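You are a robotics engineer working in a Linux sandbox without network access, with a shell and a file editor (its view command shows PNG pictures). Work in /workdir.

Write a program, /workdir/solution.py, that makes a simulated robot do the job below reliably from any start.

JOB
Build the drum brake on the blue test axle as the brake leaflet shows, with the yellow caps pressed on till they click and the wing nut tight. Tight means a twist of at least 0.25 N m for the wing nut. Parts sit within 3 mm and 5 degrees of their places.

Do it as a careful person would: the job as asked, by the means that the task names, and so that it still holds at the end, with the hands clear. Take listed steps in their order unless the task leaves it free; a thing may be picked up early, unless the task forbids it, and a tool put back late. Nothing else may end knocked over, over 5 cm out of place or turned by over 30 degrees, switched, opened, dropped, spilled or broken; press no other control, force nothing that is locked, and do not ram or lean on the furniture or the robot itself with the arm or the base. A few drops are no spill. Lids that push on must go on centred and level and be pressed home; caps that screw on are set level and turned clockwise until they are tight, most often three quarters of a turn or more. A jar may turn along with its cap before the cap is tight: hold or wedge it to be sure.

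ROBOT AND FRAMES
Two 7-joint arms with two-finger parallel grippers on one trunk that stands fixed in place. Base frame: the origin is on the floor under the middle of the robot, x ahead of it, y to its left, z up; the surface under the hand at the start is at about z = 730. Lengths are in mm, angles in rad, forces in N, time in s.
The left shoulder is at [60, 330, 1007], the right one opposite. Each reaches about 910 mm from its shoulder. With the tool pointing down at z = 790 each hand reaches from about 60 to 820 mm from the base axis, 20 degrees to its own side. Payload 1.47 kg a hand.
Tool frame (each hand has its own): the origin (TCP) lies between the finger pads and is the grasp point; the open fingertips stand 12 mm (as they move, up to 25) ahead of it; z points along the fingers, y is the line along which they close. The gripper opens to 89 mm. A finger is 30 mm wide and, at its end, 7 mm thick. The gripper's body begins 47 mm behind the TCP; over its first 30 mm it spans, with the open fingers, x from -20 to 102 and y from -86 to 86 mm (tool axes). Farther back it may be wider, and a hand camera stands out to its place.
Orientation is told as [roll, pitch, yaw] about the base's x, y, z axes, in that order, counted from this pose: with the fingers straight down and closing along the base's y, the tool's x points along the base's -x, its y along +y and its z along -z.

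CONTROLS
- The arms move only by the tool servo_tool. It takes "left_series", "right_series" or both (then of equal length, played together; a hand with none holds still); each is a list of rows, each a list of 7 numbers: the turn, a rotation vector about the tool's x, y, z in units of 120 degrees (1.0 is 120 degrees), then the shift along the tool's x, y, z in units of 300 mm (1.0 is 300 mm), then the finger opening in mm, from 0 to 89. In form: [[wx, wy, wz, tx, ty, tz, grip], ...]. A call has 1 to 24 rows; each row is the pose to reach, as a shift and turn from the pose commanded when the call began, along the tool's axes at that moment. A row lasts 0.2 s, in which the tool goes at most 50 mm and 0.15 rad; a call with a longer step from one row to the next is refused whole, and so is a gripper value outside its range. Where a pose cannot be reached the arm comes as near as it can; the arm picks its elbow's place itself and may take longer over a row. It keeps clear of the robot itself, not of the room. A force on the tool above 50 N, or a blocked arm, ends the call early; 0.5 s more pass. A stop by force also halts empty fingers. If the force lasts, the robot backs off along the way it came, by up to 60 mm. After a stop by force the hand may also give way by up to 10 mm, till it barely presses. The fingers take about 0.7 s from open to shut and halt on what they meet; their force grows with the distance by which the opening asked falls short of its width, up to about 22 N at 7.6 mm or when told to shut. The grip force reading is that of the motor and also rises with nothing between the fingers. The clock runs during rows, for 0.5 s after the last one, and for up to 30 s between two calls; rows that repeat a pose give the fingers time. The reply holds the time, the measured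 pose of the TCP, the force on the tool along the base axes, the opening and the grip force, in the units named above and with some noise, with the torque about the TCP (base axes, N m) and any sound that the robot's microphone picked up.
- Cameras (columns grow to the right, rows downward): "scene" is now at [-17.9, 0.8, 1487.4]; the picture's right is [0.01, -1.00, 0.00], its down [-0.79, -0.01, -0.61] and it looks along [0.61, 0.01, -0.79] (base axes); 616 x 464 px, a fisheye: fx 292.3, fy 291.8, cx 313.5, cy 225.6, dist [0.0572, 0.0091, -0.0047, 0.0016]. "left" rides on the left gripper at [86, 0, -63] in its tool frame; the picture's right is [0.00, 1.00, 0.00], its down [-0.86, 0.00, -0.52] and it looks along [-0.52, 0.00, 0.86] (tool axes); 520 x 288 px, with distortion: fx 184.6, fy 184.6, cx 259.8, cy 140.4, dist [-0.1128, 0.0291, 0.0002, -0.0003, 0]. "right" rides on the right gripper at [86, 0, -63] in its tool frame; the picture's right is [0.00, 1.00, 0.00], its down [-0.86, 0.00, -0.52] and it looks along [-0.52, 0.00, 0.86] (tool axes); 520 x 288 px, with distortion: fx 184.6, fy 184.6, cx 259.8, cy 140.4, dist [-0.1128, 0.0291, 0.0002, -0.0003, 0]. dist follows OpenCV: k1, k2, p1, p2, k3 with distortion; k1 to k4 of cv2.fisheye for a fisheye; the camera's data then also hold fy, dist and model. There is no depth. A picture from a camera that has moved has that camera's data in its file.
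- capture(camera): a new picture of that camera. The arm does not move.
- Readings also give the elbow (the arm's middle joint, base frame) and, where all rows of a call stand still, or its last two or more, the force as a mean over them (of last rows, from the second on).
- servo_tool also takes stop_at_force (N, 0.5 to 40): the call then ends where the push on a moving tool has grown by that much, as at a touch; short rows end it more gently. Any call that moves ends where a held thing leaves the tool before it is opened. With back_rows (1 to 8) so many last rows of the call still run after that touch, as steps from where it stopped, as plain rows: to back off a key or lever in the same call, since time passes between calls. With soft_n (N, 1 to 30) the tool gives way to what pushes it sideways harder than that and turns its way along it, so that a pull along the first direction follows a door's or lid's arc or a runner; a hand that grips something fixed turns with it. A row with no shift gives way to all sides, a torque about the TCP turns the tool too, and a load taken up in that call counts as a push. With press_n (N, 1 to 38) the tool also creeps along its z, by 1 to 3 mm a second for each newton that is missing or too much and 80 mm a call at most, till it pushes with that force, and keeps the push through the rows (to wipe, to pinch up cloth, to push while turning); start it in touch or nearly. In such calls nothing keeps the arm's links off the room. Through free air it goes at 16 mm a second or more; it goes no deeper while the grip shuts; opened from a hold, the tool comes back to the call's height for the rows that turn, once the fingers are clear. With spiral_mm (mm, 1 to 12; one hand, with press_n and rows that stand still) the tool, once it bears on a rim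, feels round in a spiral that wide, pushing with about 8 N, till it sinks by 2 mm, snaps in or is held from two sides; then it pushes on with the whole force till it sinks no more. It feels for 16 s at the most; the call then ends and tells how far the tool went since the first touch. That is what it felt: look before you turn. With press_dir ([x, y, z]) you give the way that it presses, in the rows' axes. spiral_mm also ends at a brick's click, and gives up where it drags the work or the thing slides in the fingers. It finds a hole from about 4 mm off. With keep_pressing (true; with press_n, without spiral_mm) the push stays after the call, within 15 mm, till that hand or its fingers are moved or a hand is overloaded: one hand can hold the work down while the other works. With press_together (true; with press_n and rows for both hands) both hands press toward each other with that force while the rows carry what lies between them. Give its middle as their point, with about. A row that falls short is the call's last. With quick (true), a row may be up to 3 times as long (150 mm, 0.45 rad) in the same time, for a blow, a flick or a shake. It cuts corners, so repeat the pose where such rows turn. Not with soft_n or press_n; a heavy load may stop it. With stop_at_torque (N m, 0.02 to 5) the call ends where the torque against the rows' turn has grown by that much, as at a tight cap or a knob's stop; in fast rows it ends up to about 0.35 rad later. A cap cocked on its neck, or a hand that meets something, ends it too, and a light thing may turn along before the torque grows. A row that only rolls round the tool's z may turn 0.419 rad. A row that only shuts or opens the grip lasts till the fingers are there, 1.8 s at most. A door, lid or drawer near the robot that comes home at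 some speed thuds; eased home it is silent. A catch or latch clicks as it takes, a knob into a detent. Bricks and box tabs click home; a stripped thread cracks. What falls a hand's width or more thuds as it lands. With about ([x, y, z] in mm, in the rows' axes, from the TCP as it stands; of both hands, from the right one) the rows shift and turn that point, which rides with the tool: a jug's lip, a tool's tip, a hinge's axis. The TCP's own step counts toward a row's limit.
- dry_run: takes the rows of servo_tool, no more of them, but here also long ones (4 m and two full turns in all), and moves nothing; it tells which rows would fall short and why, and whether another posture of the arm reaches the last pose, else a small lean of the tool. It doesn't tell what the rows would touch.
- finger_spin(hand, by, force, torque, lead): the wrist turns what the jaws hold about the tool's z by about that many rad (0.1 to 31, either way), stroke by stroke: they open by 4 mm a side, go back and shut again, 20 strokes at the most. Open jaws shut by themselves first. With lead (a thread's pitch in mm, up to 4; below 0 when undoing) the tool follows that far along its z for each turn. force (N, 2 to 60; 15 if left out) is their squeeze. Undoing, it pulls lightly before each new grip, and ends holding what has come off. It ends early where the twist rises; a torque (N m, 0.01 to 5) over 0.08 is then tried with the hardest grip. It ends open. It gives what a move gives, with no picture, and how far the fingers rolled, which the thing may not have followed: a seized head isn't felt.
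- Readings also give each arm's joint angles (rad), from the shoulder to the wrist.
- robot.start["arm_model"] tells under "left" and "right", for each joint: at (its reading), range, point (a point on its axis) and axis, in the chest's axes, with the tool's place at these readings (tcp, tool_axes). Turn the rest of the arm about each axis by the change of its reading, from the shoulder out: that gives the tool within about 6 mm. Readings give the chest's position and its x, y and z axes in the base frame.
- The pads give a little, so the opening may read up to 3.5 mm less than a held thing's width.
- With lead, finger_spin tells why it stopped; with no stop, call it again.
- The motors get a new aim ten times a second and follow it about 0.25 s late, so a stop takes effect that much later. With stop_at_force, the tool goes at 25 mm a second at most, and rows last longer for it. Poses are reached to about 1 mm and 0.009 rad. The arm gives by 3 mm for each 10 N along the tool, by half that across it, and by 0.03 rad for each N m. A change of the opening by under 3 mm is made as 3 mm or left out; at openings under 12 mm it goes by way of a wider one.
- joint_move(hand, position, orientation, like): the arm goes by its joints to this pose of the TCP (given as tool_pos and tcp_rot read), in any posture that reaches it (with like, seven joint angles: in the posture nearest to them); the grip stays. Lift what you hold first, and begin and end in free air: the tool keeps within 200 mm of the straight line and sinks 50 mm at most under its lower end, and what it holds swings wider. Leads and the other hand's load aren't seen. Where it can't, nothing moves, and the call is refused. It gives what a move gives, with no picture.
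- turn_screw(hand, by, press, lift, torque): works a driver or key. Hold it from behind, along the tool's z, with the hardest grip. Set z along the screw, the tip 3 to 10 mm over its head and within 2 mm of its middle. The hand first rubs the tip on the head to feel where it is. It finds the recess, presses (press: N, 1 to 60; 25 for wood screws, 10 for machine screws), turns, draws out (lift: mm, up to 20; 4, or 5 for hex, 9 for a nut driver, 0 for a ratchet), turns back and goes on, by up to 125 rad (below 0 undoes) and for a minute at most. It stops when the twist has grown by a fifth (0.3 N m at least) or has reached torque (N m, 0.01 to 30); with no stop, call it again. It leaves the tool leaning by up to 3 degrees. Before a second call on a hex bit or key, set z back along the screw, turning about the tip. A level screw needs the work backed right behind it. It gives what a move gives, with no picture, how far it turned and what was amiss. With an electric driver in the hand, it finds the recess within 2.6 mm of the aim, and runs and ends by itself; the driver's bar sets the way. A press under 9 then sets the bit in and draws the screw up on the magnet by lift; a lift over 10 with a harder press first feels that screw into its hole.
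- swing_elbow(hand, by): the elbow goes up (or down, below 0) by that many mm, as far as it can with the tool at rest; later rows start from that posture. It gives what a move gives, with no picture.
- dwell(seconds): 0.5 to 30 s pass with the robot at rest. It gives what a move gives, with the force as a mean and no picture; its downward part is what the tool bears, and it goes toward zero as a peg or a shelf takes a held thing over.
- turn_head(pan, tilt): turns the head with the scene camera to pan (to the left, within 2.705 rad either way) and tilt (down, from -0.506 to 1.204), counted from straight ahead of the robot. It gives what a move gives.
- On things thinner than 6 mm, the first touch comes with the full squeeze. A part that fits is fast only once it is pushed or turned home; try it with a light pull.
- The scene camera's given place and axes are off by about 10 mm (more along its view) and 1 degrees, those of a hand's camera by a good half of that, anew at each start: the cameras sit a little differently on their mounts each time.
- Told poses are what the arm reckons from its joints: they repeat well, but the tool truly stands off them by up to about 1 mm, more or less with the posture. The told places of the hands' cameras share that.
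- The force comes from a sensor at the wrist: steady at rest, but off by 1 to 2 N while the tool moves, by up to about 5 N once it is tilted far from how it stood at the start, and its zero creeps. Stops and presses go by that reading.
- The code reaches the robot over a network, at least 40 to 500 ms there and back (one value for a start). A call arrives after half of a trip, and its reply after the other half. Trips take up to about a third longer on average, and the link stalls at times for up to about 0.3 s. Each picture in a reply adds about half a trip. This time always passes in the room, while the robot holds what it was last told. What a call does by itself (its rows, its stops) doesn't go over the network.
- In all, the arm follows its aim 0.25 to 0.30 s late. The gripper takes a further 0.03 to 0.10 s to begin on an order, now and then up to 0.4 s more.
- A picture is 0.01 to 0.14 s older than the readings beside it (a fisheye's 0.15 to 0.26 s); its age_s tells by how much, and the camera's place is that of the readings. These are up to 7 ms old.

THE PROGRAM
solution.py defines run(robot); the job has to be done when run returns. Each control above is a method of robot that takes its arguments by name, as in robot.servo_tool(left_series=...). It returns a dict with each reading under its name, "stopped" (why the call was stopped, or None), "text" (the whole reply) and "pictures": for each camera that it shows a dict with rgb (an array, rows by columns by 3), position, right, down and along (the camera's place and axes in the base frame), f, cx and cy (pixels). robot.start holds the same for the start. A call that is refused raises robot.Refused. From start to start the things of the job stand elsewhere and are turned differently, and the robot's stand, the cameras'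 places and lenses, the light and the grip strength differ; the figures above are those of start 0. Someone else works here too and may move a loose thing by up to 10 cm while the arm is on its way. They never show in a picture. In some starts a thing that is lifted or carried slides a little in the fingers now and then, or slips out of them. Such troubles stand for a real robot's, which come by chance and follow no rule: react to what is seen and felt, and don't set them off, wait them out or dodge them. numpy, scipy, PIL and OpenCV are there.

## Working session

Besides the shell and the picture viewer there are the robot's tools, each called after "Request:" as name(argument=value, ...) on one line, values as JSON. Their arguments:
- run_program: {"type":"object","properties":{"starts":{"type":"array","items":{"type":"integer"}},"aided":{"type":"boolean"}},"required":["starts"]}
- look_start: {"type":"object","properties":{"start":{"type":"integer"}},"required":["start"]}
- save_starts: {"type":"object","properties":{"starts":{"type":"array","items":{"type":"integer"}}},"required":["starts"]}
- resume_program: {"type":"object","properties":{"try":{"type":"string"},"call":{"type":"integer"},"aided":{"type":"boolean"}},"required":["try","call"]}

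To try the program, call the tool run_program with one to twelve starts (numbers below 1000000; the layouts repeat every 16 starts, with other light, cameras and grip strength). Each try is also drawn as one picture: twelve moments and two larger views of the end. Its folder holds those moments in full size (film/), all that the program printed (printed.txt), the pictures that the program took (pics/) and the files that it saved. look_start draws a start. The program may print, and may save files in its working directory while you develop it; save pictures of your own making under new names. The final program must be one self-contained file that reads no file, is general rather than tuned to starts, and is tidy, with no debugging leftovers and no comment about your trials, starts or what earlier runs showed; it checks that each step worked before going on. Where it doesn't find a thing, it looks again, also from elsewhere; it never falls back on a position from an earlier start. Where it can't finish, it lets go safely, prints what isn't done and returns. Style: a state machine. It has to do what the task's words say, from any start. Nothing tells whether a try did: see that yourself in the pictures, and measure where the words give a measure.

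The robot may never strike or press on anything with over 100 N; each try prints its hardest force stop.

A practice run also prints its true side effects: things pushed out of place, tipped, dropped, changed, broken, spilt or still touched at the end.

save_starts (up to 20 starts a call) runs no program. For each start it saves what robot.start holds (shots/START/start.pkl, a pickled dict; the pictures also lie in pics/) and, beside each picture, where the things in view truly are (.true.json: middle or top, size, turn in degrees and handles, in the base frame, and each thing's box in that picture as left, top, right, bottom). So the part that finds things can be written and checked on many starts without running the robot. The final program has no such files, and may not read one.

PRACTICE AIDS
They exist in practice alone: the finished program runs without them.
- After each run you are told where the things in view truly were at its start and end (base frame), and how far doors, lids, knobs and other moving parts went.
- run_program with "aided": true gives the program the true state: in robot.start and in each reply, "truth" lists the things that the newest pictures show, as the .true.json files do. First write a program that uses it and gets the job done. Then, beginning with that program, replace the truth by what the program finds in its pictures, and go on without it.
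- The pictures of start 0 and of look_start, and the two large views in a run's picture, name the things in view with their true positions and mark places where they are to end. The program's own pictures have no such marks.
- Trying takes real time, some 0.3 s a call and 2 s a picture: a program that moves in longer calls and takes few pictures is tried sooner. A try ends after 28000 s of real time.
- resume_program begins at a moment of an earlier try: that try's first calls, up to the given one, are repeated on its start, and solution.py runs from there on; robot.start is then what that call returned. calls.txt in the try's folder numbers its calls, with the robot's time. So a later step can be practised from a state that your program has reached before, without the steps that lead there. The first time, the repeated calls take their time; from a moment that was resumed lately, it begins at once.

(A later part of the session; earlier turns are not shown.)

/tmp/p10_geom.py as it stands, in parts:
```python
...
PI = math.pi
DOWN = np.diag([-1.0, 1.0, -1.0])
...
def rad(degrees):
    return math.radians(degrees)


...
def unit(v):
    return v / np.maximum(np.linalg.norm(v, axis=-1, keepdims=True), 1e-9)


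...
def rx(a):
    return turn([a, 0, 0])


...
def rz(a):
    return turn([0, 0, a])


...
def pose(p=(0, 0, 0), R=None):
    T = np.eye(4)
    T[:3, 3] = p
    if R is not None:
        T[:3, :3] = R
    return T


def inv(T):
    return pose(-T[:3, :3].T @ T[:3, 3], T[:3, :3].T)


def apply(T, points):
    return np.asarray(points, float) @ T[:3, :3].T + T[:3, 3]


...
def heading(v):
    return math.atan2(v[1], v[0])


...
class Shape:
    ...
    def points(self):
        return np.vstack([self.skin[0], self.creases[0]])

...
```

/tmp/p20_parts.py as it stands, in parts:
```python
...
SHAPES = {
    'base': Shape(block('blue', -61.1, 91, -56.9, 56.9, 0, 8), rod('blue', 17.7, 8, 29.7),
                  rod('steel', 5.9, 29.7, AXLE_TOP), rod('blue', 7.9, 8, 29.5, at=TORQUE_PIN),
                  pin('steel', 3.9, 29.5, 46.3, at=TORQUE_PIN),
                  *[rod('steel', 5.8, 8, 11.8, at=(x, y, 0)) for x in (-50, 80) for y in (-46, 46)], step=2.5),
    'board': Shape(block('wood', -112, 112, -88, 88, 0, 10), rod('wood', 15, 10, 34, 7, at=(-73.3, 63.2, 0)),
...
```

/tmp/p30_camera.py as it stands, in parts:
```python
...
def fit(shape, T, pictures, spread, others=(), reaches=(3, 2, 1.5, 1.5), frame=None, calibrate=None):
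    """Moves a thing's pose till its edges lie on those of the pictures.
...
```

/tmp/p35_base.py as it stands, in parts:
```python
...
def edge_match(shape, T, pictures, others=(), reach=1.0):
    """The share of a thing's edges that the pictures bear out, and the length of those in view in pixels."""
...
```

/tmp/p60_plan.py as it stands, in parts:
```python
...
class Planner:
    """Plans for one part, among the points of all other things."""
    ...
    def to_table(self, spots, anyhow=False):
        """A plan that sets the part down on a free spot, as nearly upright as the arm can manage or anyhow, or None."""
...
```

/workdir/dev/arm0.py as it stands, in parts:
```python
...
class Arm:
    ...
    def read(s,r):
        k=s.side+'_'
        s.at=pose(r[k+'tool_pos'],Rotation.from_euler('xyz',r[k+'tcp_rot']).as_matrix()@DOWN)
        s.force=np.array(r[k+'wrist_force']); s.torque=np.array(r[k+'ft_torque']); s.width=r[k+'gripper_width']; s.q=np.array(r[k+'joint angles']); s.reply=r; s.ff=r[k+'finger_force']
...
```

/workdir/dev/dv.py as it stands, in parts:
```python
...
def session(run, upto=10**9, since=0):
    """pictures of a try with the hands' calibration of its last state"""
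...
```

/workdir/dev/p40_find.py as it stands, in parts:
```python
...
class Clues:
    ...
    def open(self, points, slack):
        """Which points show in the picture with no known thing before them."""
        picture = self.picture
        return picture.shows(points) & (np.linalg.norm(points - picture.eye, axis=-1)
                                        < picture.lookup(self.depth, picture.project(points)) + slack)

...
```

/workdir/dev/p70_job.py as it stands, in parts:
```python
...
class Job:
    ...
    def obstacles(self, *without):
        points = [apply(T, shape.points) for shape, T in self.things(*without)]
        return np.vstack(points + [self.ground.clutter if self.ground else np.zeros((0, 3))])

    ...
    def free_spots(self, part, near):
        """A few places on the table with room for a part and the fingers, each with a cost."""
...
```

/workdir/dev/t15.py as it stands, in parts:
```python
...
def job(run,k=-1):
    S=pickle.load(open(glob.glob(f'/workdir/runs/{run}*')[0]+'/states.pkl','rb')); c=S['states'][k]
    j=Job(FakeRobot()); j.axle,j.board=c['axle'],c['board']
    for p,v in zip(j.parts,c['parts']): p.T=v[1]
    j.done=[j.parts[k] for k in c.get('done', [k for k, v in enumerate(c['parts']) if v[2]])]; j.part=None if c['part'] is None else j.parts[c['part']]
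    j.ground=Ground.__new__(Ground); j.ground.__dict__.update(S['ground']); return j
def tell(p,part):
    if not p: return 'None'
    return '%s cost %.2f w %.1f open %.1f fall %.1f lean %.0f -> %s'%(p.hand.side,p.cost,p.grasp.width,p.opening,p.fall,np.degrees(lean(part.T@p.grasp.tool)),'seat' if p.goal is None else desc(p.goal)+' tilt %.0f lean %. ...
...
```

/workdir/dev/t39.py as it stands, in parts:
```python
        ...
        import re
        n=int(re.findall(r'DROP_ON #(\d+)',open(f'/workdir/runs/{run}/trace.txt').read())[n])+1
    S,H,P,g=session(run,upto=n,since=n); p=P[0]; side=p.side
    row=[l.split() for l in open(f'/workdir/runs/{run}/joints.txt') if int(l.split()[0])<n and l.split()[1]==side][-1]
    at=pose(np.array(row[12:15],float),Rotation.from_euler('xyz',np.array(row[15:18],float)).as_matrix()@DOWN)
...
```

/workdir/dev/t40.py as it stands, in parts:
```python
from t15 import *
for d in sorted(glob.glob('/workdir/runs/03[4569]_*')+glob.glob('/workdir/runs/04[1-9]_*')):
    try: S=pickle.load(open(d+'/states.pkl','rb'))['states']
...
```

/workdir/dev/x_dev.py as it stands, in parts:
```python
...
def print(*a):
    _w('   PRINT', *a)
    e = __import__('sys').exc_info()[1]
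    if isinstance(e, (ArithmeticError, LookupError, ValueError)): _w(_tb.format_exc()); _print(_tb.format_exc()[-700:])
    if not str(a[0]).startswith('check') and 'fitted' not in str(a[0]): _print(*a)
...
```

```bash
cd /workdir/dev; cat > t41.py <<'E'
from t15 import *
import t15, dv
def level_grips(part):
    grips = []
    for angle in np.radians(np.arange(0, 180, 10)):
        axis = part.T[:3, :3].T @ rz(angle)[:, 0]
        along = part.shape.points @ axis
        ends = [part.shape.points[np.abs(along - end) < 0.5].mean(0) for end in (along.min(), along.max())]
        if np.ptp(along) < 75 and unit(ends[1] - ends[0]) @ axis > 0.9:
            grips.append((np.mean(ends, 0), axis, float(np.ptp(along))))
    return grips
import copy
cases=[('034_start298',19),('043_start416',25),('036_start324',98),('036_start324',136),('036_start324',180),('039_start340',72),('041_start407',76),('043_start416',147),('043_start416',236),('043_start416',277),('043_start416',305),('043_start423',131),('043_start423',146),('043_start423',223),('043_start423',279),('043_start423',294)]
for run,k in cases:
    j=job(run,k); part=j.part; t=time.time()
    kind=copy.copy(part.kind)
    kind.grips=level_grips(part) if part.name!='spring' else [((x, 0, 0), rx(rad(a))[:, 1], max(9.4,11*math.cos(rad(a))+1.8*abs(math.sin(rad(a))))) for x in (-30, 30) for a in range(-60, 61, 20)]
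    part.kind=kind
    pl=Planner(part,[(h,0) for h in j.hands],j.obstacles(part),[]); p=pl.to_table(j.free_spots(part,part.middle),anyhow=True)
    print(run,k,part.name,len(kind.grips),tell(p,part)[:60],'%.1fs'%(time.time()-t),flush=True)
E
timeout 550 python3 t41.py
```

```text
034_start298 19 cam 8 left cost 1.60 w 44.5 open 53.5 fall 0.0 lean 5 -> [521.06 1 2.6s
043_start416 25 cam 10 right cost 1.18 w 43.5 open 57.5 fall 0.0 lean 6 -> [328.96  2.0s
036_start324 98 spring 14 None 2.8s
036_start324 136 spring 14 right cost 4.39 w 9.6 open 15.6 fall 0.3 lean 10 -> [477.22  2.4s
036_start324 180 spring 14 None 0.9s
039_start340 72 spring 14 left cost 3.64 w 11.0 open 20.0 fall 2.9 lean 12 -> [573.97  3.1s
041_start407 76 spring 14 left cost 4.49 w 11.0 open 15.0 fall 0.3 lean 11 -> [382.67  3.1s
043_start416 147 spring 14 left cost 3.16 w 9.4 open 18.4 fall 3.5 lean 14 -> [327.6  1 1.4s
043_start416 236 spring 14 right cost 3.07 w 9.6 open 15.6 fall 0.0 lean 5 -> [327.6    1.3s
043_start416 277 spring 14 left cost 2.58 w 11.0 open 17.0 fall 0.0 lean 0 -> [327.6  1 2.8s
043_start416 305 spring 14 None 2.6s
043_start423 131 sleeve 11 None 15.2s
043_start423 146 sleeve 12 None 16.4s
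043_start423 223 spring 14 None 3.9s
043_start423 279 spring 14 left cost 5.19 w 11.0 open 15.0 fall 0.3 lean 11 -> [465.92  2.7s
043_start423 294 spring 14 left cost 4.25 w 11.0 open 15.0 fall 0.0 lean 0 -> [465.92 2 2.7s
```

```bash
cd /workdir/dev; cat > t42.py <<'E'
from dv import *
import re
shape=SHAPES['spring']
for d in sorted(glob.glob('/workdir/runs/04[1-9]_*')):
    run=d.split('/')[-1]; txt=open(d+'/trace.txt').read(); J=[l.split() for l in open(d+'/joints.txt')]
    for m in re.finditer(r'DROP_ON #(\d+)',txt):
        n=int(m.group(1))+1; nxt=[x.split()[0] for x in txt[m.end():m.end()+6000].split('\n')[1:] if x[:1].isupper() and not x.startswith('INSPECT')][0]
        S,H,P,g=session(run,upto=n,since=n); p=P[0]; side=p.side
        row=[l for l in J if int(l[0])<n and l[1]==side][-1]
        at=pose(np.array(row[12:15],float),Rotation.from_euler('xyz',np.array(row[15:18],float)).as_matrix()@DOWN)
        held=at@pose([0,0,12.3],rz(PI/2)@rx(PI)); views=[p]; others=(); t=time.time()
        starts = [held @ pose([0, side, 0], rz(spin)) for side in (0, -2, 2, -4, 4) for spin in (0, -0.06, 0.06)]
        fits = [fit(shape, start, views, [0.5, 2, 0.01, 0.05, 1e-4, 0.05], others, (3, 2, 1.5, 1.2, 1.2), start) for start in starts]
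        T = max(fits, key=lambda T: edge_match(shape, T, views, others)[0])
        e=apply(inv(held) @ T, np.array([(-34, 0, 0), (34, 0, 0)]))[:, 1]
        R0=(inv(held)@T); T0=held@pose(R0[:3,3],rz(heading(R0[:3,0])))
        rolls=np.arange(-60,76,15); sc=[]
        for r in rolls:
            s=T0@pose(R=rx(rad(r))); F=fit(shape,s,views,[0.5,0.7,0.01,0.01,1e-4,0.02],others,(1.5,1.2),s); sc.append(edge_match(shape,F,views,others)[0])
        print(run[-3:],n,'eyes %4.1f %4.1f'%tuple(e),'roll %3d'%rolls[np.argmax(sc)],' '.join('%2.0f'%(100*x) for x in sc),'' if nxt=='CHECK' else nxt,flush=True)
E
timeout 570 python3 t42.py
```

```text
400 413 eyes -1.2  1.0 roll   0 67 64 71 74 84 76 73 83 74 77 
400 474 eyes  0.6 -0.2 roll   0 72 70 74 77 86 77 70 80 72 77 
401 543 eyes  0.6  0.6 roll   0 64 62 64 65 74 66 66 70 65 68 
401 610 eyes  1.1 -0.3 roll   0 72 71 74 77 87 80 78 80 80 81 
402 536 eyes -1.0 -1.6 roll   0 58 61 66 68 75 66 62 70 66 67 
402 593 eyes -0.1 -0.2 roll   0 68 67 73 73 83 74 68 76 70 74 
403 519 eyes  0.3 -0.4 roll   0 73 72 79 80 87 81 74 84 78 81 
403 582 eyes -0.7 -1.7 roll   0 59 59 64 63 67 59 58 52 62 62 
404 522 eyes  1.1 -1.0 roll   0 69 67 70 73 84 74 70 79 71 76 
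404 588 eyes  1.0 -0.7 roll   0 69 67 71 72 83 72 65 74 67 73 
405 494 eyes  0.0  0.3 roll   0 63 60 65 67 72 62 59 69 58 62 
405 551 eyes  1.8  1.9 roll   0 52 50 52 58 65 58 53 65 54 61 
406 557 eyes -1.5 -0.2 roll  45 61 60 65 69 78 72 68 80 70 76 
406 615 eyes -1.4 -0.6 roll  45 56 54 58 62 72 66 63 77 65 69 
407 492 eyes  0.5 -3.4 roll -45 71 73 71 67 64 61 53 51 56 60 DECIDE
407 854 eyes -2.0 -0.5 roll   0 61 61 66 70 77 72 70 77 71 70 
407 911 eyes  0.7 -0.4 roll   0 67 66 71 73 86 76 74 78 76 78 
408 541 eyes -0.4 -0.4 roll   0 73 70 74 74 84 74 67 79 69 75 
408 600 eyes -1.8  0.8 roll   0 69 66 71 72 78 72 65 75 68 72 
409 473 eyes -3.0 -0.8 roll   0 64 61 62 66 73 70 65 72 65 68 
409 578 eyes -0.3  1.2 roll   0 61 57 60 66 74 65 60 72 60 65 
410 563 eyes  0.1 -1.3 roll   0 66 66 72 76 84 75 73 84 75 78 
410 619 eyes -0.9 -1.5 roll  45 66 65 70 73 79 72 69 79 71 75 
411 465 eyes -1.0 -0.6 roll   0 66 65 70 73 84 76 72 79 76 80 
411 522 eyes -1.1 -2.7 roll  45 60 60 65 69 77 75 71 77 74 75 
412 474 eyes -1.9  0.3 roll  45 65 64 67 71 75 71 67 75 68 71 
412 530 eyes -2.4 -0.9 roll  45 64 62 65 66 71 65 61 72 61 67 
413 510 eyes  1.1 -1.9 roll   0 60 59 64 69 80 73 79 73 78 75 
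413 573 eyes -0.6 -1.8 roll   0 65 64 70 69 83 72 79 72 75 74 
414 449 eyes -0.8  0.9 roll   0 70 67 73 77 87 76 69 78 73 76 
414 549 eyes  0.7 -2.9 roll   0 50 50 54 60 65 63 56 65 57 60 
415 535 eyes -1.5  0.6 roll   0 71 69 73 78 87 77 71 80 73 79 
415 600 eyes -0.4  0.8 roll   0 69 69 74 77 88 79 74 80 80 80 
416 803 eyes  0.7 -4.8 roll   0 56 58 64 67 77 72 73 76 73 73 RECOVER
416 876 eyes  1.2 -0.9 roll -30 74 75 75 70 71 65 59 60 66 67 SEARCH
416 1322 eyes  1.6  0.4 roll   0 57 54 58 64 76 67 70 73 67 71 
416 1385 eyes  0.0 -3.0 roll  45 58 57 62 67 73 71 67 78 69 73 DECIDE
416 2419 eyes  0.2 -1.3 roll  45 54 53 58 62 72 67 71 74 69 71 
416 2476 eyes  0.4 -3.1 roll  45 55 54 56 63 63 65 76 78 67 65 
417 559 eyes -3.3 -0.6 roll   0 65 65 71 76 82 77 71 81 73 77 
417 625 eyes -0.8 -2.6 roll   0 64 64 69 70 76 72 69 74 69 74 
418 479 eyes -1.6 -0.8 roll   0 74 74 79 80 88 84 75 83 78 85 
418 544 eyes  1.0  0.2 roll   0 74 73 77 78 88 80 72 80 73 79 
419 519 eyes -0.1 -1.8 roll   0 65 63 69 74 80 75 73 79 74 76 
419 583 eyes -1.0 -1.1 roll   0 49 50 53 56 63 55 50 52 53 54 
420 520 eyes  1.0 -0.7 roll   0 65 63 68 74 80 74 68 79 69 75 
420 581 eyes -0.3  0.3 roll   0 66 65 70 72 79 70 66 79 67 74 
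421 508 eyes -1.0 -1.4 roll   0 72 69 74 80 84 78 73 82 73 78 
421 573 eyes -1.1 -0.9 roll -15 71 72 74 76 75 72 66 70 69 72 
422 557 eyes -0.3  1.2 roll   0 62 60 64 70 77 70 67 76 69 73 
422 614 eyes  0.8  0.4 roll   0 56 53 58 63 71 63 60 71 60 65 
423 558 eyes -0.9 -2.1 roll   0 67 65 70 73 86 77 70 80 73 81 
423 627 eyes  0.8  0.0 roll -15 60 62 61 64 62 58 52 49 53 57 
423 2442 eyes -1.0 -0.1 roll  45 64 64 65 72 76 75 68 78 70 73 
423 2579 eyes -1.3 -0.4 roll  45 59 58 61 67 70 69 62 74 63 69 
```

```bash
cd /workdir/dev; ls; wc -l p[0-9][0-9]_*.py; cat t42.py
```

```text
P0.json
P1.json
P2.json
P3.json
P4.json
P5.json
arm0.py
bak_035
bak_036
bak_039
bak_041
bak_042
base.py
c1.py
c2.py
c3.py
c4.py
c5.py
cache_020_start128.pkl
cache_020_start129.pkl
cache_020_start130.pkl
cache_020_start131.pkl
cache_020_start132.pkl
cache_020_start133.pkl
cache_020_start134.pkl
cache_020_start135.pkl
cam.py
crop.py
devfit.py
dv.py
e1.py
e10.py
e2.py
e3.py
e4.py
e40.py
e41.py
e5.py
e6.py
e7.py
e8.py
e9.py
e_a.py
e_b.py
ed.py
ex1.py
ex10.py
ex11.py
ex12.py
ex13.py
ex14.py
ex15.py
ex2.py
ex3.py
ex4.py
ex5.py
ex6.py
ex7.py
ex8.py
ex9.py
gm.py
kin.py
lint.py
mk.sh
mont.py
p10_geom.py
p20_parts.py
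p30_camera.py
p35_base.py
p40_find.py
p50_hand.py
p60_plan.py
p70_job.py
res.py
st1.py
st2.py
st3.py
t1.py
t10.py
t11.py
t12.py
t13.py
t14.py
t15.py
t16.py
t17.py
t18.py
t19.py
t2.py
t20.py
t21.py
t22.py
t23.py
t24.py
t25.py
t26.py
t27.py
t28.py
t29.py
t3.py
t30.py
t31.py
t32.py
t33.py
t34.py
t35.py
t36.py
t37.py
t38.py
t39.py
t4.py
t40.py
t41.py
t42.py
t5.py
t6.py
t7.py
t8.py
t9.py
tones.pkl
tr.sh
x_dev.py
x_eyes.py
x_flip.py
x_resume.py
x_survey.py
x_weak.py
   323 p10_geom.py
   168 p20_parts.py
   252 p30_camera.py
    66 p35_base.py
   344 p40_find.py
   324 p50_hand.py
   198 p60_plan.py
   839 p70_job.py
  2514 total
from dv import *
import re
shape=SHAPES['spring']
for d in sorted(glob.glob('/workdir/runs/04[1-9]_*')):
    run=d.split('/')[-1]; txt=open(d+'/trace.txt').read(); J=[l.split() for l in open(d+'/joints.txt')]
    for m in re.finditer(r'DROP_ON #(\d+)',txt):
        n=int(m.group(1))+1; nxt=[x.split()[0] for x in txt[m.end():m.end()+6000].split('\n')[1:] if x[:1].isupper() and not x.startswith('INSPECT')][0]
        S,H,P,g=session(run,upto=n,since=n); p=P[0]; side=p.side
        row=[l for l in J if int(l[0])<n and l[1]==side][-1]
        at=pose(np.array(row[12:15],float),Rotation.from_euler('xyz',np.array(row[15:18],float)).as_matrix()@DOWN)
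        held=at@pose([0,0,12.3],rz(PI/2)@rx(PI)); views=[p]; others=(); t=time.time()
        starts = [held @ pose([0, side, 0], rz(spin)) for side in (0, -2, 2, -4, 4) for spin in (0, -0.06, 0.06)]
        fits = [fit(shape, start, views, [0.5, 2, 0.01, 0.05, 1e-4, 0.05], others, (3, 2, 1.5, 1.2, 1.2), start) for start in starts]
        T = max(fits, key=lambda T: edge_match(shape, T, views, others)[0])
        e=apply(inv(held) @ T, np.array([(-34, 0, 0), (34, 0, 0)]))[:, 1]
        R0=(inv(held)@T); T0=held@pose(R0[:3,3],rz(heading(R0[:3,0])))
        rolls=np.arange(-60,76,15); sc=[]
        for r in rolls:
            s=T0@pose(R=rx(rad(r))); F=fit(shape,s,views,[0.5,0.7,0.01,0.01,1e-4,0.02],others,(1.5,1.2),s); sc.append(edge_match(shape,F,views,others)[0])
        print(run[-3:],n,'eyes %4.1f %4.1f'%tuple(e),'roll %3d'%rolls[np.argmax(sc)],' '.join('%2.0f'%(100*x) for x in sc),'' if nxt=='CHECK' else nxt,flush=True)
```

```bash
cd /workdir/dev; cat p70_job.py | head -520
```

```text
# ---------------------------------------------------------------------------
# The job, as a state machine: each state is a method that returns the next.
# ---------------------------------------------------------------------------

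class Part:
    def __init__(self, name):
        self.kind, self.shape = KINDS[name], SHAPES[name]
        self.name, self.T, self.fast = name, None, False

    @property
    def middle(self):
        return apply(self.T, self.shape.middle)


def swung(T, side, angle):
    """A shoe's pose after it has swung outward round its anchor pin."""
    return T @ pose(anchor(side)) @ pose(R=rz(side * angle)) @ pose(-anchor(side))


SHOES = {'leading shoe': 1, 'trailing shoe': -1}
PROBES = [rz(2 * PI * k / n + r) @ [r, 0, 0] for r, n in ((0, 1), (0.7, 5), (1.4, 9), (2.1, 12)) for k in range(n)]


class Job:
    def __init__(self, robot):
        self.robot = robot
        self.hands = [Hand(robot, 'left'), Hand(robot, 'right')]
        self.hand = None
        self.parts = [Part(step.name) for step in STEPS]
        self.done, self.undone = [], 0
        self.axle = self.board = self.ground = None
        self.part = self.plan = self.seat = self.origin = None
        self.tries, self.failed = Counter(), []
        self.hints, self.stuck, self.crowding = [], set(), set()
        self.clearing = self.shaken = False

    def run(self):
        state = self.find_base
        while state:
            try:
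                state = state()
            except Dropped:
                state = self.lose
            except (Snag, self.robot.Refused, ArithmeticError, LookupError, ValueError) as snag:
                print(f'{state.__name__}: {snag}')
                state = self.recover if state not in (self.give_up, self.finish) else None

    def again(self, what, most):
        """Counts a try at something in this step; tells whether it is still allowed."""
        self.tries[what] += 1
        return self.tries[what] <= most

    # What is known of the room.

    @property
    def step(self):
        return STEPS[len(self.done)]

    def fitted(self, name):
        return next((part for part in self.done if part.name == name), None)

    def loose(self):
        return [part for part in self.parts if part not in self.done and part.T is not None]

    def missing(self):
        return [part for part in self.parts if part.T is None]

    def from_axle(self, point):
        return float(np.linalg.norm(point[:2] - self.axle[:2, 3]))

    def things(self, *without):
        known = [(SHAPES['base'], self.axle), (SHAPES['board'], self.board)]
        known += [(part.shape, part.T) for part in self.parts if part not in without]
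        return [(shape, T) for shape, T in known if T is not None]

    def obstacles(self, *without):
        points = [apply(T, shape.points) for shape, T in self.things(*without)]
        return np.vstack(points + [self.ground.clutter if self.ground else np.zeros((0, 3))])

    def measure_axle(self, views):
        T = fit(SHAPES['base'], self.axle, views, [1.5, 1.5, 0.5, 1e-4, 1e-4, 0.004], self.things()[1:])
        for part in self.done:
            part.T = T @ inv(self.axle) @ part.T
        self.axle = T

    def seat_of(self, step):
        if step.carrier == 'axle':
            return self.axle @ pose(step.seat)
        if step.carrier == 'plate':
            return self.fitted('plate').T @ pose(np.subtract(step.seat, STEPS[0].seat))
        ends = [apply(self.fitted(name).T, (34 * side, step.seat[1], 15)) for name, side in SHOES.items()]
        return pose(np.mean(ends, 0), rz(heading(ends[0] - ends[1])))

    def is_seated(self, part, step, skew_limit=rad(6)):
        """Whether a part lies where a step wants it, as nearly as pictures can tell."""
        if part.name != step.name or part.name in ('cap', 'nut') and not part.fast:
            return False
        seat = self.seat_of(step)
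        if part.name == 'nut':
            seat = pose(seat[:3, 3], rz(heading(part.T[:, 0])))
        height = np.clip((apply(seat, part.shape.middle) - part.middle)[2], -1.5, 1.5)
        skew = min(np.linalg.norm(turn_vector((seat[:3, :3] @ twin).T @ part.T[:3, :3])) for twin in part.kind.twins)
        limit = 5.2 if part.name in SHOES else 4.5 if part.fast else 3.2
        return part.kind.apart(shifted(part.T, height * UP), seat) < limit and (part.name != 'cam' or skew < skew_limit)

    def under_plate(self, points):
        """Which points lie within the outline of the fitted plate, with a little to spare."""
        xy = apply(inv(self.axle), points)[:, :2]
        return (np.linalg.norm(xy, axis=1) < 72) | (np.linalg.norm(xy - TORQUE_PIN[:2], axis=1) < 16)

    def in_the_way(self, part):
        """Whether a loose part lies on the plate, or where that is to go, without being due there."""
        plate, points = self.parts[0], apply(part.T, part.shape.points)
        if self.done:
            points = points[points[:, 2] > TABLE + 34]
        elif part is not plate and plate.T is not None and np.linalg.norm((part.middle - plate.T[:3, 3])[:2]) < 62:
            return True
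        unwanted = self.clearing or part.name != self.step.name
        return self.under_plate(points).any() and unwanted or part in self.crowding

    def free_spots(self, part, near):
        """A few places on the table with room for a part and the fingers, each with a cost."""
        ground, taken = self.ground, np.zeros(self.ground.clear.shape, bool)
        cells = np.rint((self.obstacles(part)[:, :2] - ground.low) / ground.CELL).astype(int)
        taken[tuple(np.clip(cells, 0, np.array(taken.shape) - 1).T)] = True
        room = np.minimum(ndimage.distance_transform_edt(~taken) * ground.CELL, ground.clear - 25) - part.shape.radius
        to_axle = np.linalg.norm(ground.xy - self.axle[:2, 3], axis=2)
        reach = np.min([np.linalg.norm(ground.xy - hand.shoulder[:2], axis=2) for hand in self.hands], 0)
        away = np.linalg.norm(ground.xy - near[:2], axis=2)
        costs = (0.003 * (to_axle + away) + 0.3 * self.tries['decide'] * (away < 50) + 0.05 * np.maximum(0, 38 - room)
                 + 0.02 * np.maximum(0, reach - 620) + 0.02 * np.maximum(0, 290 - ground.xy[..., 0]))
        costs[(room < 8) | (to_axle < 100 + part.shape.radius) | (ground.xy[..., 0] > self.axle[0, 3] + 220)] = np.inf
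        spots = []
        while len(spots) < 5 and np.isfinite(costs.min()):
            xy = ground.xy.reshape(-1, 2)[costs.argmin()]
            spots.append((costs.min(), np.r_[xy, TABLE]))
            costs[np.linalg.norm(ground.xy - xy, axis=2) < 90] = np.inf
        return spots

    # Looking.

    def park(self, hand):
        if not hand.is_at(hand.home):
            hand.reach(hand.home, self.obstacles(), winding=1.1)

    def use(self, hand):
        for other in self.hands:
            if other is not hand:
                self.park(other)
        self.hand = hand
        return hand

    def hand_near(self, point):
        return self.use(min(self.hands, key=lambda hand: max(480, np.linalg.norm(point[:2] - hand.shoulder[:2]))
                            - 40 * (hand is self.hand)))

    def look_round(self, target, distance, count=3, slant=0.42):
        """Pictures of a point from several sides."""
        hand, obstacles, pictures = self.hand_near(target), self.obstacles(), []
        hand.opening = WIDE
        first = yaw_of(hand.aim[:3, :3]) + 0.5 * self.tries['look']
        sides = sorted((first + 2 * PI * k / count for k in range(count)),
                       key=lambda side: (side - heading(target - hand.shoulder)) % (2 * PI))
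        for side in sides if hand.present_turn() < PI else sides[::-1]:
            stances = [(abs(off) + 1.5 * abs(tip - slant) + 0.5 * abs(pitch), side + off + PI * (way > 0), pitch)
                       for off in np.radians(np.arange(-90, 91, 15)) for tip in np.arange(0.1, 0.95, 0.16)
                       for way, pitch in ((-1, STEEP - tip), (1, STEEP + tip))]
            pictures.append(hand.view(target, distance, obstacles, stances)
                            or hand.view(target, distance + 50, obstacles, stances))
        return list(filter(None, pictures))

    def look_down(self, hand, targets):
        stances = [(abs(lean) * 5 + 0.7 * abs(math.sin(yaw)), yaw, STEEP + lean)
                   for yaw in np.radians(np.arange(0, 360, 15)) for lean in (-0.42, -0.21, 0, 0.21, 0.42, 0.63)]
        self.use(hand).opening = WIDE
        return list(filter(None, (hand.view(target, 250, self.obstacles(), stances) for target in targets)))

    def look_over_table(self, hand):
        shift = (0, 45, -45)[self.tries['survey'] % 3]
        grid = [(x, y) for x, row in ((-160, (70, 210, 340)), (0, (340, 210, 70)), (170, (70, 210, 340))) for y in row]
        grid.append((270, 330))
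        spots = [self.axle[:2, 3] + [x - abs(shift) / 2, hand.sign * (y + shift) - 15] for x, y in grid]
        return self.look_down(hand, at_height(np.array(spots), TABLE + 10))

    def recognise(self, pictures, low, high):
        """Checks the parts in a stretch of the table and finds missing ones; gives places that want a closer look."""
        for part in self.loose():
            views = best_views(pictures, part.middle, 4)
            if len(views) > 1 and (low < part.middle[:2]).all() and (part.middle[:2] < high).all():
                others = self.things(part)
                T = fit(part.shape, part.T, views, [2, 2, 1, 0.01, 0.01, 0.05], others)
                if edge_match(part.shape, T, views, others)[0] < 0.4:
                    part.T = None
        doubts = []
        for smallest in (60, 50, 0, 0):
            missing = [part for part in self.missing() if part.shape.radius > smallest]
            if not missing:
                continue
            finder, finds, before = Finder(pictures, self.things(), self.ground), [], len(missing)
            for cloud, family in finder.clouds(low, high):
                finds += finder.explain(cloud, [kind for kind in KINDS.values() if kind.tone in family
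                                                and any(part.kind is kind for part in missing)])[:1]
            for find in sorted(finds, key=lambda find: -find.merit):
                part = next((part for part in missing if part.kind is find.kind), None)
                if part and find.convincing:
                    part.T = find.T
                    missing.remove(part)
            doubts = [apply(find.T, find.kind.shape.middle) for find in sorted(finds, key=lambda find: -find.match)
                      if find.match > 0.25 and not any(part.T is find.T for part in self.parts)]
            if len(missing) == before and not smallest:
                break
        return doubts[:5]

    def search_axle(self):
        """Looks for missing parts among those on the axle, where their colour may not give them away."""
        middle = self.axle[:3, 3] + 50 * UP
        views = self.look_round(middle, 170, 4, 0.9 if self.tries['survey'] == 3 else 0.3)
        self.measure_axle(views)
        for part in self.missing():
            finder = Finder(views, self.things(), self.ground)
            find = finder.search(part.kind, middle - [80, 80, 50], middle + 80, part.kind.rests)
            if find and find.convincing:
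                part.T = find.T

    def mistaken(self, part, find, finder):
        """Whether what was taken for a part is rather another of like size and colour, which is then noted there."""
        if part.kind.tone not in GREYS or self.is_seated(part, self.step):
            return False
        rivals = [(finder.near(other.kind, pose(part.middle - other.shape.middle)), other) for other in self.parts
                  if other not in (part, *self.done) and other.kind.tone in GREYS
                  and 0.6 < other.shape.radius / part.shape.radius < 1.6]
        rival, other = max(rivals, key=lambda entry: entry[0].merit, default=(find, part))
        if rival.merit <= 1.15 * find.merit or not rival.convincing:
            return False
        if other.T is not None:
            self.hints.insert(0, other.middle)
        other.T = rival.T
        return True

    # The states.

    def find_base(self):
        if not self.again('base', 4):
            return self.give_up
        for hand in self.hands:
            self.park(hand)
        self.robot.turn_head(pan=(-0.35, 0, 0.35)[self.tries['base'] % 3], tilt=0.9)
        patches = blue_patches(Picture(self.robot.capture(camera='scene')['pictures']['scene']))
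        if not patches:
            return self.find_base
        self.axle = patches[0][0]
        return self.survey

    def survey(self):
        """Calibrates both cameras on the base, then maps the table and finds the parts."""
        pictures = []
        for hand in self.hands:
            self.use(hand)
            target, views = self.axle[:3, 3] + 35 * UP, []
            for wrist, pitch, distance in ((40, -15, 200), (90, 5, 170), (135, 30, 190), (180, 10, 165),
                                           (250, -10, 190), (310, 15, 170))[::hand.sign]:
                yaw = heading(target - hand.shoulder) + rad(wrist)
                stances = [(abs(tip) / 10 + abs(off) / 15, yaw + rad(off), rad(pitch + tip))
                           for tip in range(-40, 41, 10) for off in range(-30, 31, 15)]
                views += filter(None, [hand.view(target, distance, self.obstacles(), stances)])
            axle = calibrate(hand, views, self.axle[:3, 3]) if views else None
            if axle is None:
                return self.find_base
            self.axle = axle
            views += self.look_over_table(hand)
            self.axle = fit(SHAPES['base'], axle, best_views(views, axle[:3, 3], 12), LEVEL * [3, 3, 1, 1, 1, 0.03],
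                            reaches=(3, 2, 2, 1.5, 1.2, 1.2), calibrate=hand)
            pictures += views
        self.ground = Ground(pictures, self.axle)
        self.board = find_board(self.ground, pictures, self.things())
        self.hints = self.recognise(pictures, self.axle[:2, 3] - [310, 500], self.axle[:2, 3] + [370, 450])
        self.tries.clear()
        return self.choose

    def choose(self):
        """Picks what to do next: clear the way, look for what is missing, or fit the part that is due."""
        if len(self.done) == len(STEPS):
            return self.finish
        if not self.again('choose', 40):
            return self.give_up
        strays = [part for part in self.loose() if self.in_the_way(part)]
        self.clearing &= bool(strays)
        if self.missing() and not self.clearing and (self.hints or not self.done and not self.tries['survey']):
            return self.search
        if self.shaken and not self.clearing:
            return self.audit
        if strays:
            self.part = max(set(strays) - self.stuck, key=lambda part: part.middle[2], default=None)
            return self.inspect if self.part else self.take_back
        if self.step.name == 'spring' and not self.fitted('spring') and not self.tries['shoes']:
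            return self.close_shoes
        self.part = min((part for part in self.loose() if part.name == self.step.name),
                        key=lambda part: self.from_axle(part.middle), default=None)
        return self.inspect if self.part else self.search

    def search(self):
        """Looks for missing parts at the likely places, then over the whole table, then under the drum."""
        self.tries['look'] += 1
        if self.hints:
            near = np.r_[self.hints[0][:2], TABLE + 20]
            self.hints = [hint for hint in self.hints if np.linalg.norm(hint[:2] - near[:2]) > 60]
            self.recognise(self.look_round(near, 225, 4, 0.3), near[:2] - 135, near[:2] + 135)
            if self.missing() and self.from_axle(near) < 140:
                self.search_axle()
            return self.choose
        if not self.again('survey', 3):
            return self.give_up
        if self.tries['survey'] == 2 and self.fitted('drum') and self.undo_to('drum'):
            self.clearing, self.hints = True, [self.axle[:3, 3]]
            return self.choose
        pictures = self.look_round(self.axle[:3, 3] + 40 * UP, 180, 4)
        for hand in sorted(self.hands, key=lambda hand: hand is not self.hand):
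            pictures += self.look_over_table(hand)
        self.board = find_board(self.ground, pictures, self.things()[:1])
        self.hints = self.recognise(pictures, self.axle[:2, 3] - [310, 500], self.axle[:2, 3] + [370, 450])
        self.hints.append(self.axle[:3, 3])
        return self.choose

    def undo_to(self, name):
        """Strikes the last part of this name and all later ones off the list, unless that was done too often."""
        first = max(number for number, part in enumerate(self.done) if part.name == name)
        self.undone += 1
        if self.undone > 12:
            return False
        print('taking back:', ', '.join(part.name for part in self.done[first:]))
        del self.done[first:]
        self.tries.clear()
        return True

    def take_back(self):
        """Makes room round a part that the fingers cannot get at, by taking off the one fitted last."""
        if not self.done or not self.undo_to(self.done[-1].name):
            return self.give_up
        self.clearing = True
        return self.choose

    def audit(self):
        """After a knock, makes sure that the parts inside the open brake still sit as they should."""
        self.shaken = False
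        if len(self.done) < 2 or self.fitted('cap'):
            return self.choose
        views = self.look_round(self.axle[:3, 3] + 50 * UP, 150, 4)
        self.measure_axle(views)
        for step, part in list(zip(STEPS, self.done))[1:]:
            if part.name in SHOES:
                self.measure_shoe(part, views, 45)
            else:
                match, length = edge_match(part.shape, part.T, views, self.things(part))
                if match > 0.45 or length < 60:
                    continue
                part.T = Finder(views, self.things(part), self.ground).near(part.kind, part.T).T
            if not self.is_seated(part, step, rad(14)):
                if part.name == 'spring' and self.done[-1] is not part:
                    self.undo_to('spring')
                return self.choose if part not in self.done or self.undo_to(part.name) else self.give_up
        return self.choose

    def inspect(self):
        """Makes sure from close by how the part lies."""
        part = self.part
        views = self.look_round(part.middle, 125 + part.shape.radius)
        if views and self.from_axle(part.middle) < 70:
            self.measure_axle(views)
        finder = Finder(views, self.things(part), self.ground)
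        find = finder.near(part.kind, part.T, upright=part.fast) if views else None
        if not find or not find.certain and self.mistaken(part, find, finder) or not find.convincing:
            self.hints.insert(0, part.middle)
            part.T = None
            return self.search
        part.T = find.T
        if self.clearing or part.name != self.step.name:
            return self.decide
        if self.is_seated(part, self.step):
            return self.check
        cocked = part.name in SHOES and part.kind.apart(part.T, self.seat_of(self.step)) < 14
        return self.seat_shoe if cocked and self.again('cocked', 1) else self.decide

    def decide(self):
        part, hands = self.part, [(hand, 0.25 * (hand is not self.hand)) for hand in self.hands]
        if not self.again('decide', 30):
            return self.give_up
        if self.tries['decide'] % 4 == 0:
            for hand in self.hands:
                hand.refused.clear()
        part.T = grounded(part.shape, part.T, self.things(part))
        planner = Planner(part, hands, self.obstacles(part), self.failed)
        self.plan = None
        if part.name == self.step.name and not self.in_the_way(part):
            self.plan = planner.to_seat(self.step, self.seat_of(self.step))
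            if self.plan:
                return self.measure_seat
        spots = self.free_spots(part, part.middle)
        self.plan = planner.to_table(spots) or planner.to_table(spots, anyhow=True)
        return self.pick if self.plan else self.make_room

    def make_room(self):
        """For a part that cannot be gripped: looks again, then has what stands near it taken away."""
        part = self.part
        self.tries['look'] += 1
        for hand in self.hands:
            hand.refused.clear()
        if self.again((part, 'no grasp'), 1):
            return self.inspect
        points = apply(part.T, part.shape.points[::5])
        gaps = {other: np.linalg.norm(points[:, None] - apply(other.T, other.shape.points[::5]), axis=2).min()
                for other in set(self.loose()) - self.stuck - {part}}
        self.crowding.discard(part)
        if gaps and min(gaps.values()) < 45 and self.again('crowding', 4):
            self.crowding.add(min(gaps, key=gaps.get))
        elif self.under_plate(points).any():
            self.stuck.add(part)
            self.crowding.add(part)
        elif not self.again('hopeless', 2):
            return self.give_up
        return self.choose

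    def measure_seat(self):
        hand, plan, step = self.use(self.plan.hand), self.plan, self.step
        hand.opening = WIDE
        seat = self.seat_of(step)
        work = shifted(seat @ plan.twin @ plan.grasp.tool, plan.fall * UP)
        target = apply(self.axle, np.array(step.seat) * [0.5, 0.6, 0] + [0, 0, 55])
        views = hand.sight(work, target, 165, self.obstacles(), 0.6)
        self.measure_axle(views)
        if step.carrier != 'axle':
            plate = self.fitted('plate')
            play = [0.2, 0.2, 0.02, 1e-4, 1e-4, 0.005]
            plate.T = fit(plate.shape, plate.T, views, play, self.things(plate), (2, 1.5, 1.2))
        if step.carrier == 'shoes':
            for name in SHOES:
                self.measure_shoe(self.fitted(name), views)
        self.seat = self.seat_of(step)
        return self.pick

    def measure_shoe(self, shoe, views, most=7):
        """Finds how far a fitted shoe stands swung out, up to so many degrees."""
        side, others = SHOES[shoe.name], self.things(shoe)
        home = self.fitted('plate').T @ pose(5 * UP)
        T = max((swung(home, side, angle) for angle in np.radians(np.arange(-1.5, most, 0.75))),
                key=lambda T: edge_match(shoe.shape, T, views, others)[0])
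        play = [0.1, 0.1, 0.02, 1e-4, 1e-4, 0.01]
        shoe.T = fit(shoe.shape, T, views, play, others, (1.5, 1.2, 1.2), T @ pose(anchor(side)))

    def close_shoes(self):
        """Pinches the toes of the shoes against the cam, so that their posts stand as far apart as a spring's eyes."""
        toes = self.fitted('plate').T @ pose([0, -54, 14 + fingertip(76)])
        tool = self.handiest([toes @ pose(R=rz(yaw) @ DOWN) for yaw in (PI / 2, -PI / 2)])
        hand = self.hand
        hand.opening = WIDE
        hand.go(hand.clear_of(tool, self.obstacles(), 15), self.obstacles())
        hand.settle(hand.aim)
        self.tries['shoes'] += 1
        if hand.lower(tool[2, 3], 4.5, 6):
            raise Snag('the fingers met something')
        hand.set_fingers(76.0)
        hand.set_fingers(WIDE)
        hand.move(hand.clear_of(hand.aim, self.obstacles(), 15), 20.0)
        return self.choose

    def pick(self):
        hand, part, plan = self.use(self.plan.hand), self.part, self.plan
        hand.opening = WIDE
        views = hand.sight(part.T @ plan.grasp.tool, part.middle, 125 + 0.6 * part.shape.radius, self.obstacles(),
                           None if plan.goal is None else 0.6)
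        others, give = self.things(part), 1e-4 if abs(part.T[2, 2]) > 0.9999 else 0.03
        T = fit(part.shape, part.T, views, [2, 2, 0.15, give, give, 0.04], others, (4, 3, 2, 1.5, 1.2, 1.2))
        if edge_match(part.shape, T, views, others)[0] < 0.4 or part.kind.apart(T, part.T) > 6:
            return self.choose
        part.T = self.origin = T
        tool, hand.opening = T @ plan.grasp.tool, plan.opening
        hand.go(hand.clear_of(tool, self.obstacles(), 15), self.obstacles())
        hand.settle(hand.aim, within=1.5)
        if hand.lower(tool[2, 3] + 6, 4.5, 6):
            raise Snag('the fingers met something')
        hand.settle(shifted(tool, 6 * UP))
        skim = rise(tool, finger_boxes(plan.opening), self.obstacles(part)) > -2 and part.name in ('link', 'washer')
        if hand.lower(tool[2, 3] - 1.5 * skim, 1.5, 4) and hand.at[2, 3] > tool[2, 3] + 1.2:
            raise Snag('the fingers met something')
        grasp = inv(hand.at) @ T
        hand.grip(plan.grasp.width)
        if not -3.8 < hand.width - plan.grasp.width < 2.5:
            raise Snag(f'the fingers stopped at {hand.width} mm')
        if part.name in ('cam', 'link', *SHOES):
            grasp = pose(apply(grasp, plan.grasp.centre), plan.grasp.tool[:3, :3].T) @ pose(-plan.grasp.centre)
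        hand.load, hand.load_width = part, hand.width
        hand.grasp = shifted(grasp, [0, -apply(grasp, plan.grasp.centre)[1], 0])
        part.T, part.fast = None, False
        self.stuck.clear()
        self.crowding.discard(part)
        if plan.goal is None and np.linalg.norm(T[:2, 3] - self.seat[:2, 3]) < 3:
            if part.name == 'nut' and T[2, 3] < TABLE + AXLE_TOP - 4:
                return self.fasten
            offset = untwist(inv(self.seat @ plan.twin) @ T)
            if part.name in ('cam', 'drum') and (np.abs(offset) < [3, 3, 2.5, 0.06, 0.06, 0.7]).all():
                return self.turn_in_place
        return self.extract

    def extract(self):
        """Gently lifts a part off the brake, or draws it out from under the plate."""
        hand, part = self.hand, self.hand.load
        points = apply(self.origin, part.shape.points)
        if self.under_plate(points).any():
            out = unit((points.mean(0) - self.axle[:3, 3]) * [1, 1, 0])
            low = points[points[:, 2] < TABLE + 29] if self.done else points[:0]
            way = next(way for way in range(0, 400, 4) if not self.under_plate(low + way * out).any())
            if way:
                hand.move_by(2 * UP)
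                hand.move_by(way * out + 2 * UP, 4.0, stop_at_force=12)
            if hand.move(hand.clear_of(hand.aim, self.obstacles(), 3), 4.0, stop_at_force=14):
                raise Snag('the part is caught')
            self.shaken |= points[:, 2].max() > TABLE + 34
        return self.insert if self.plan.goal is None else self.set_down
```

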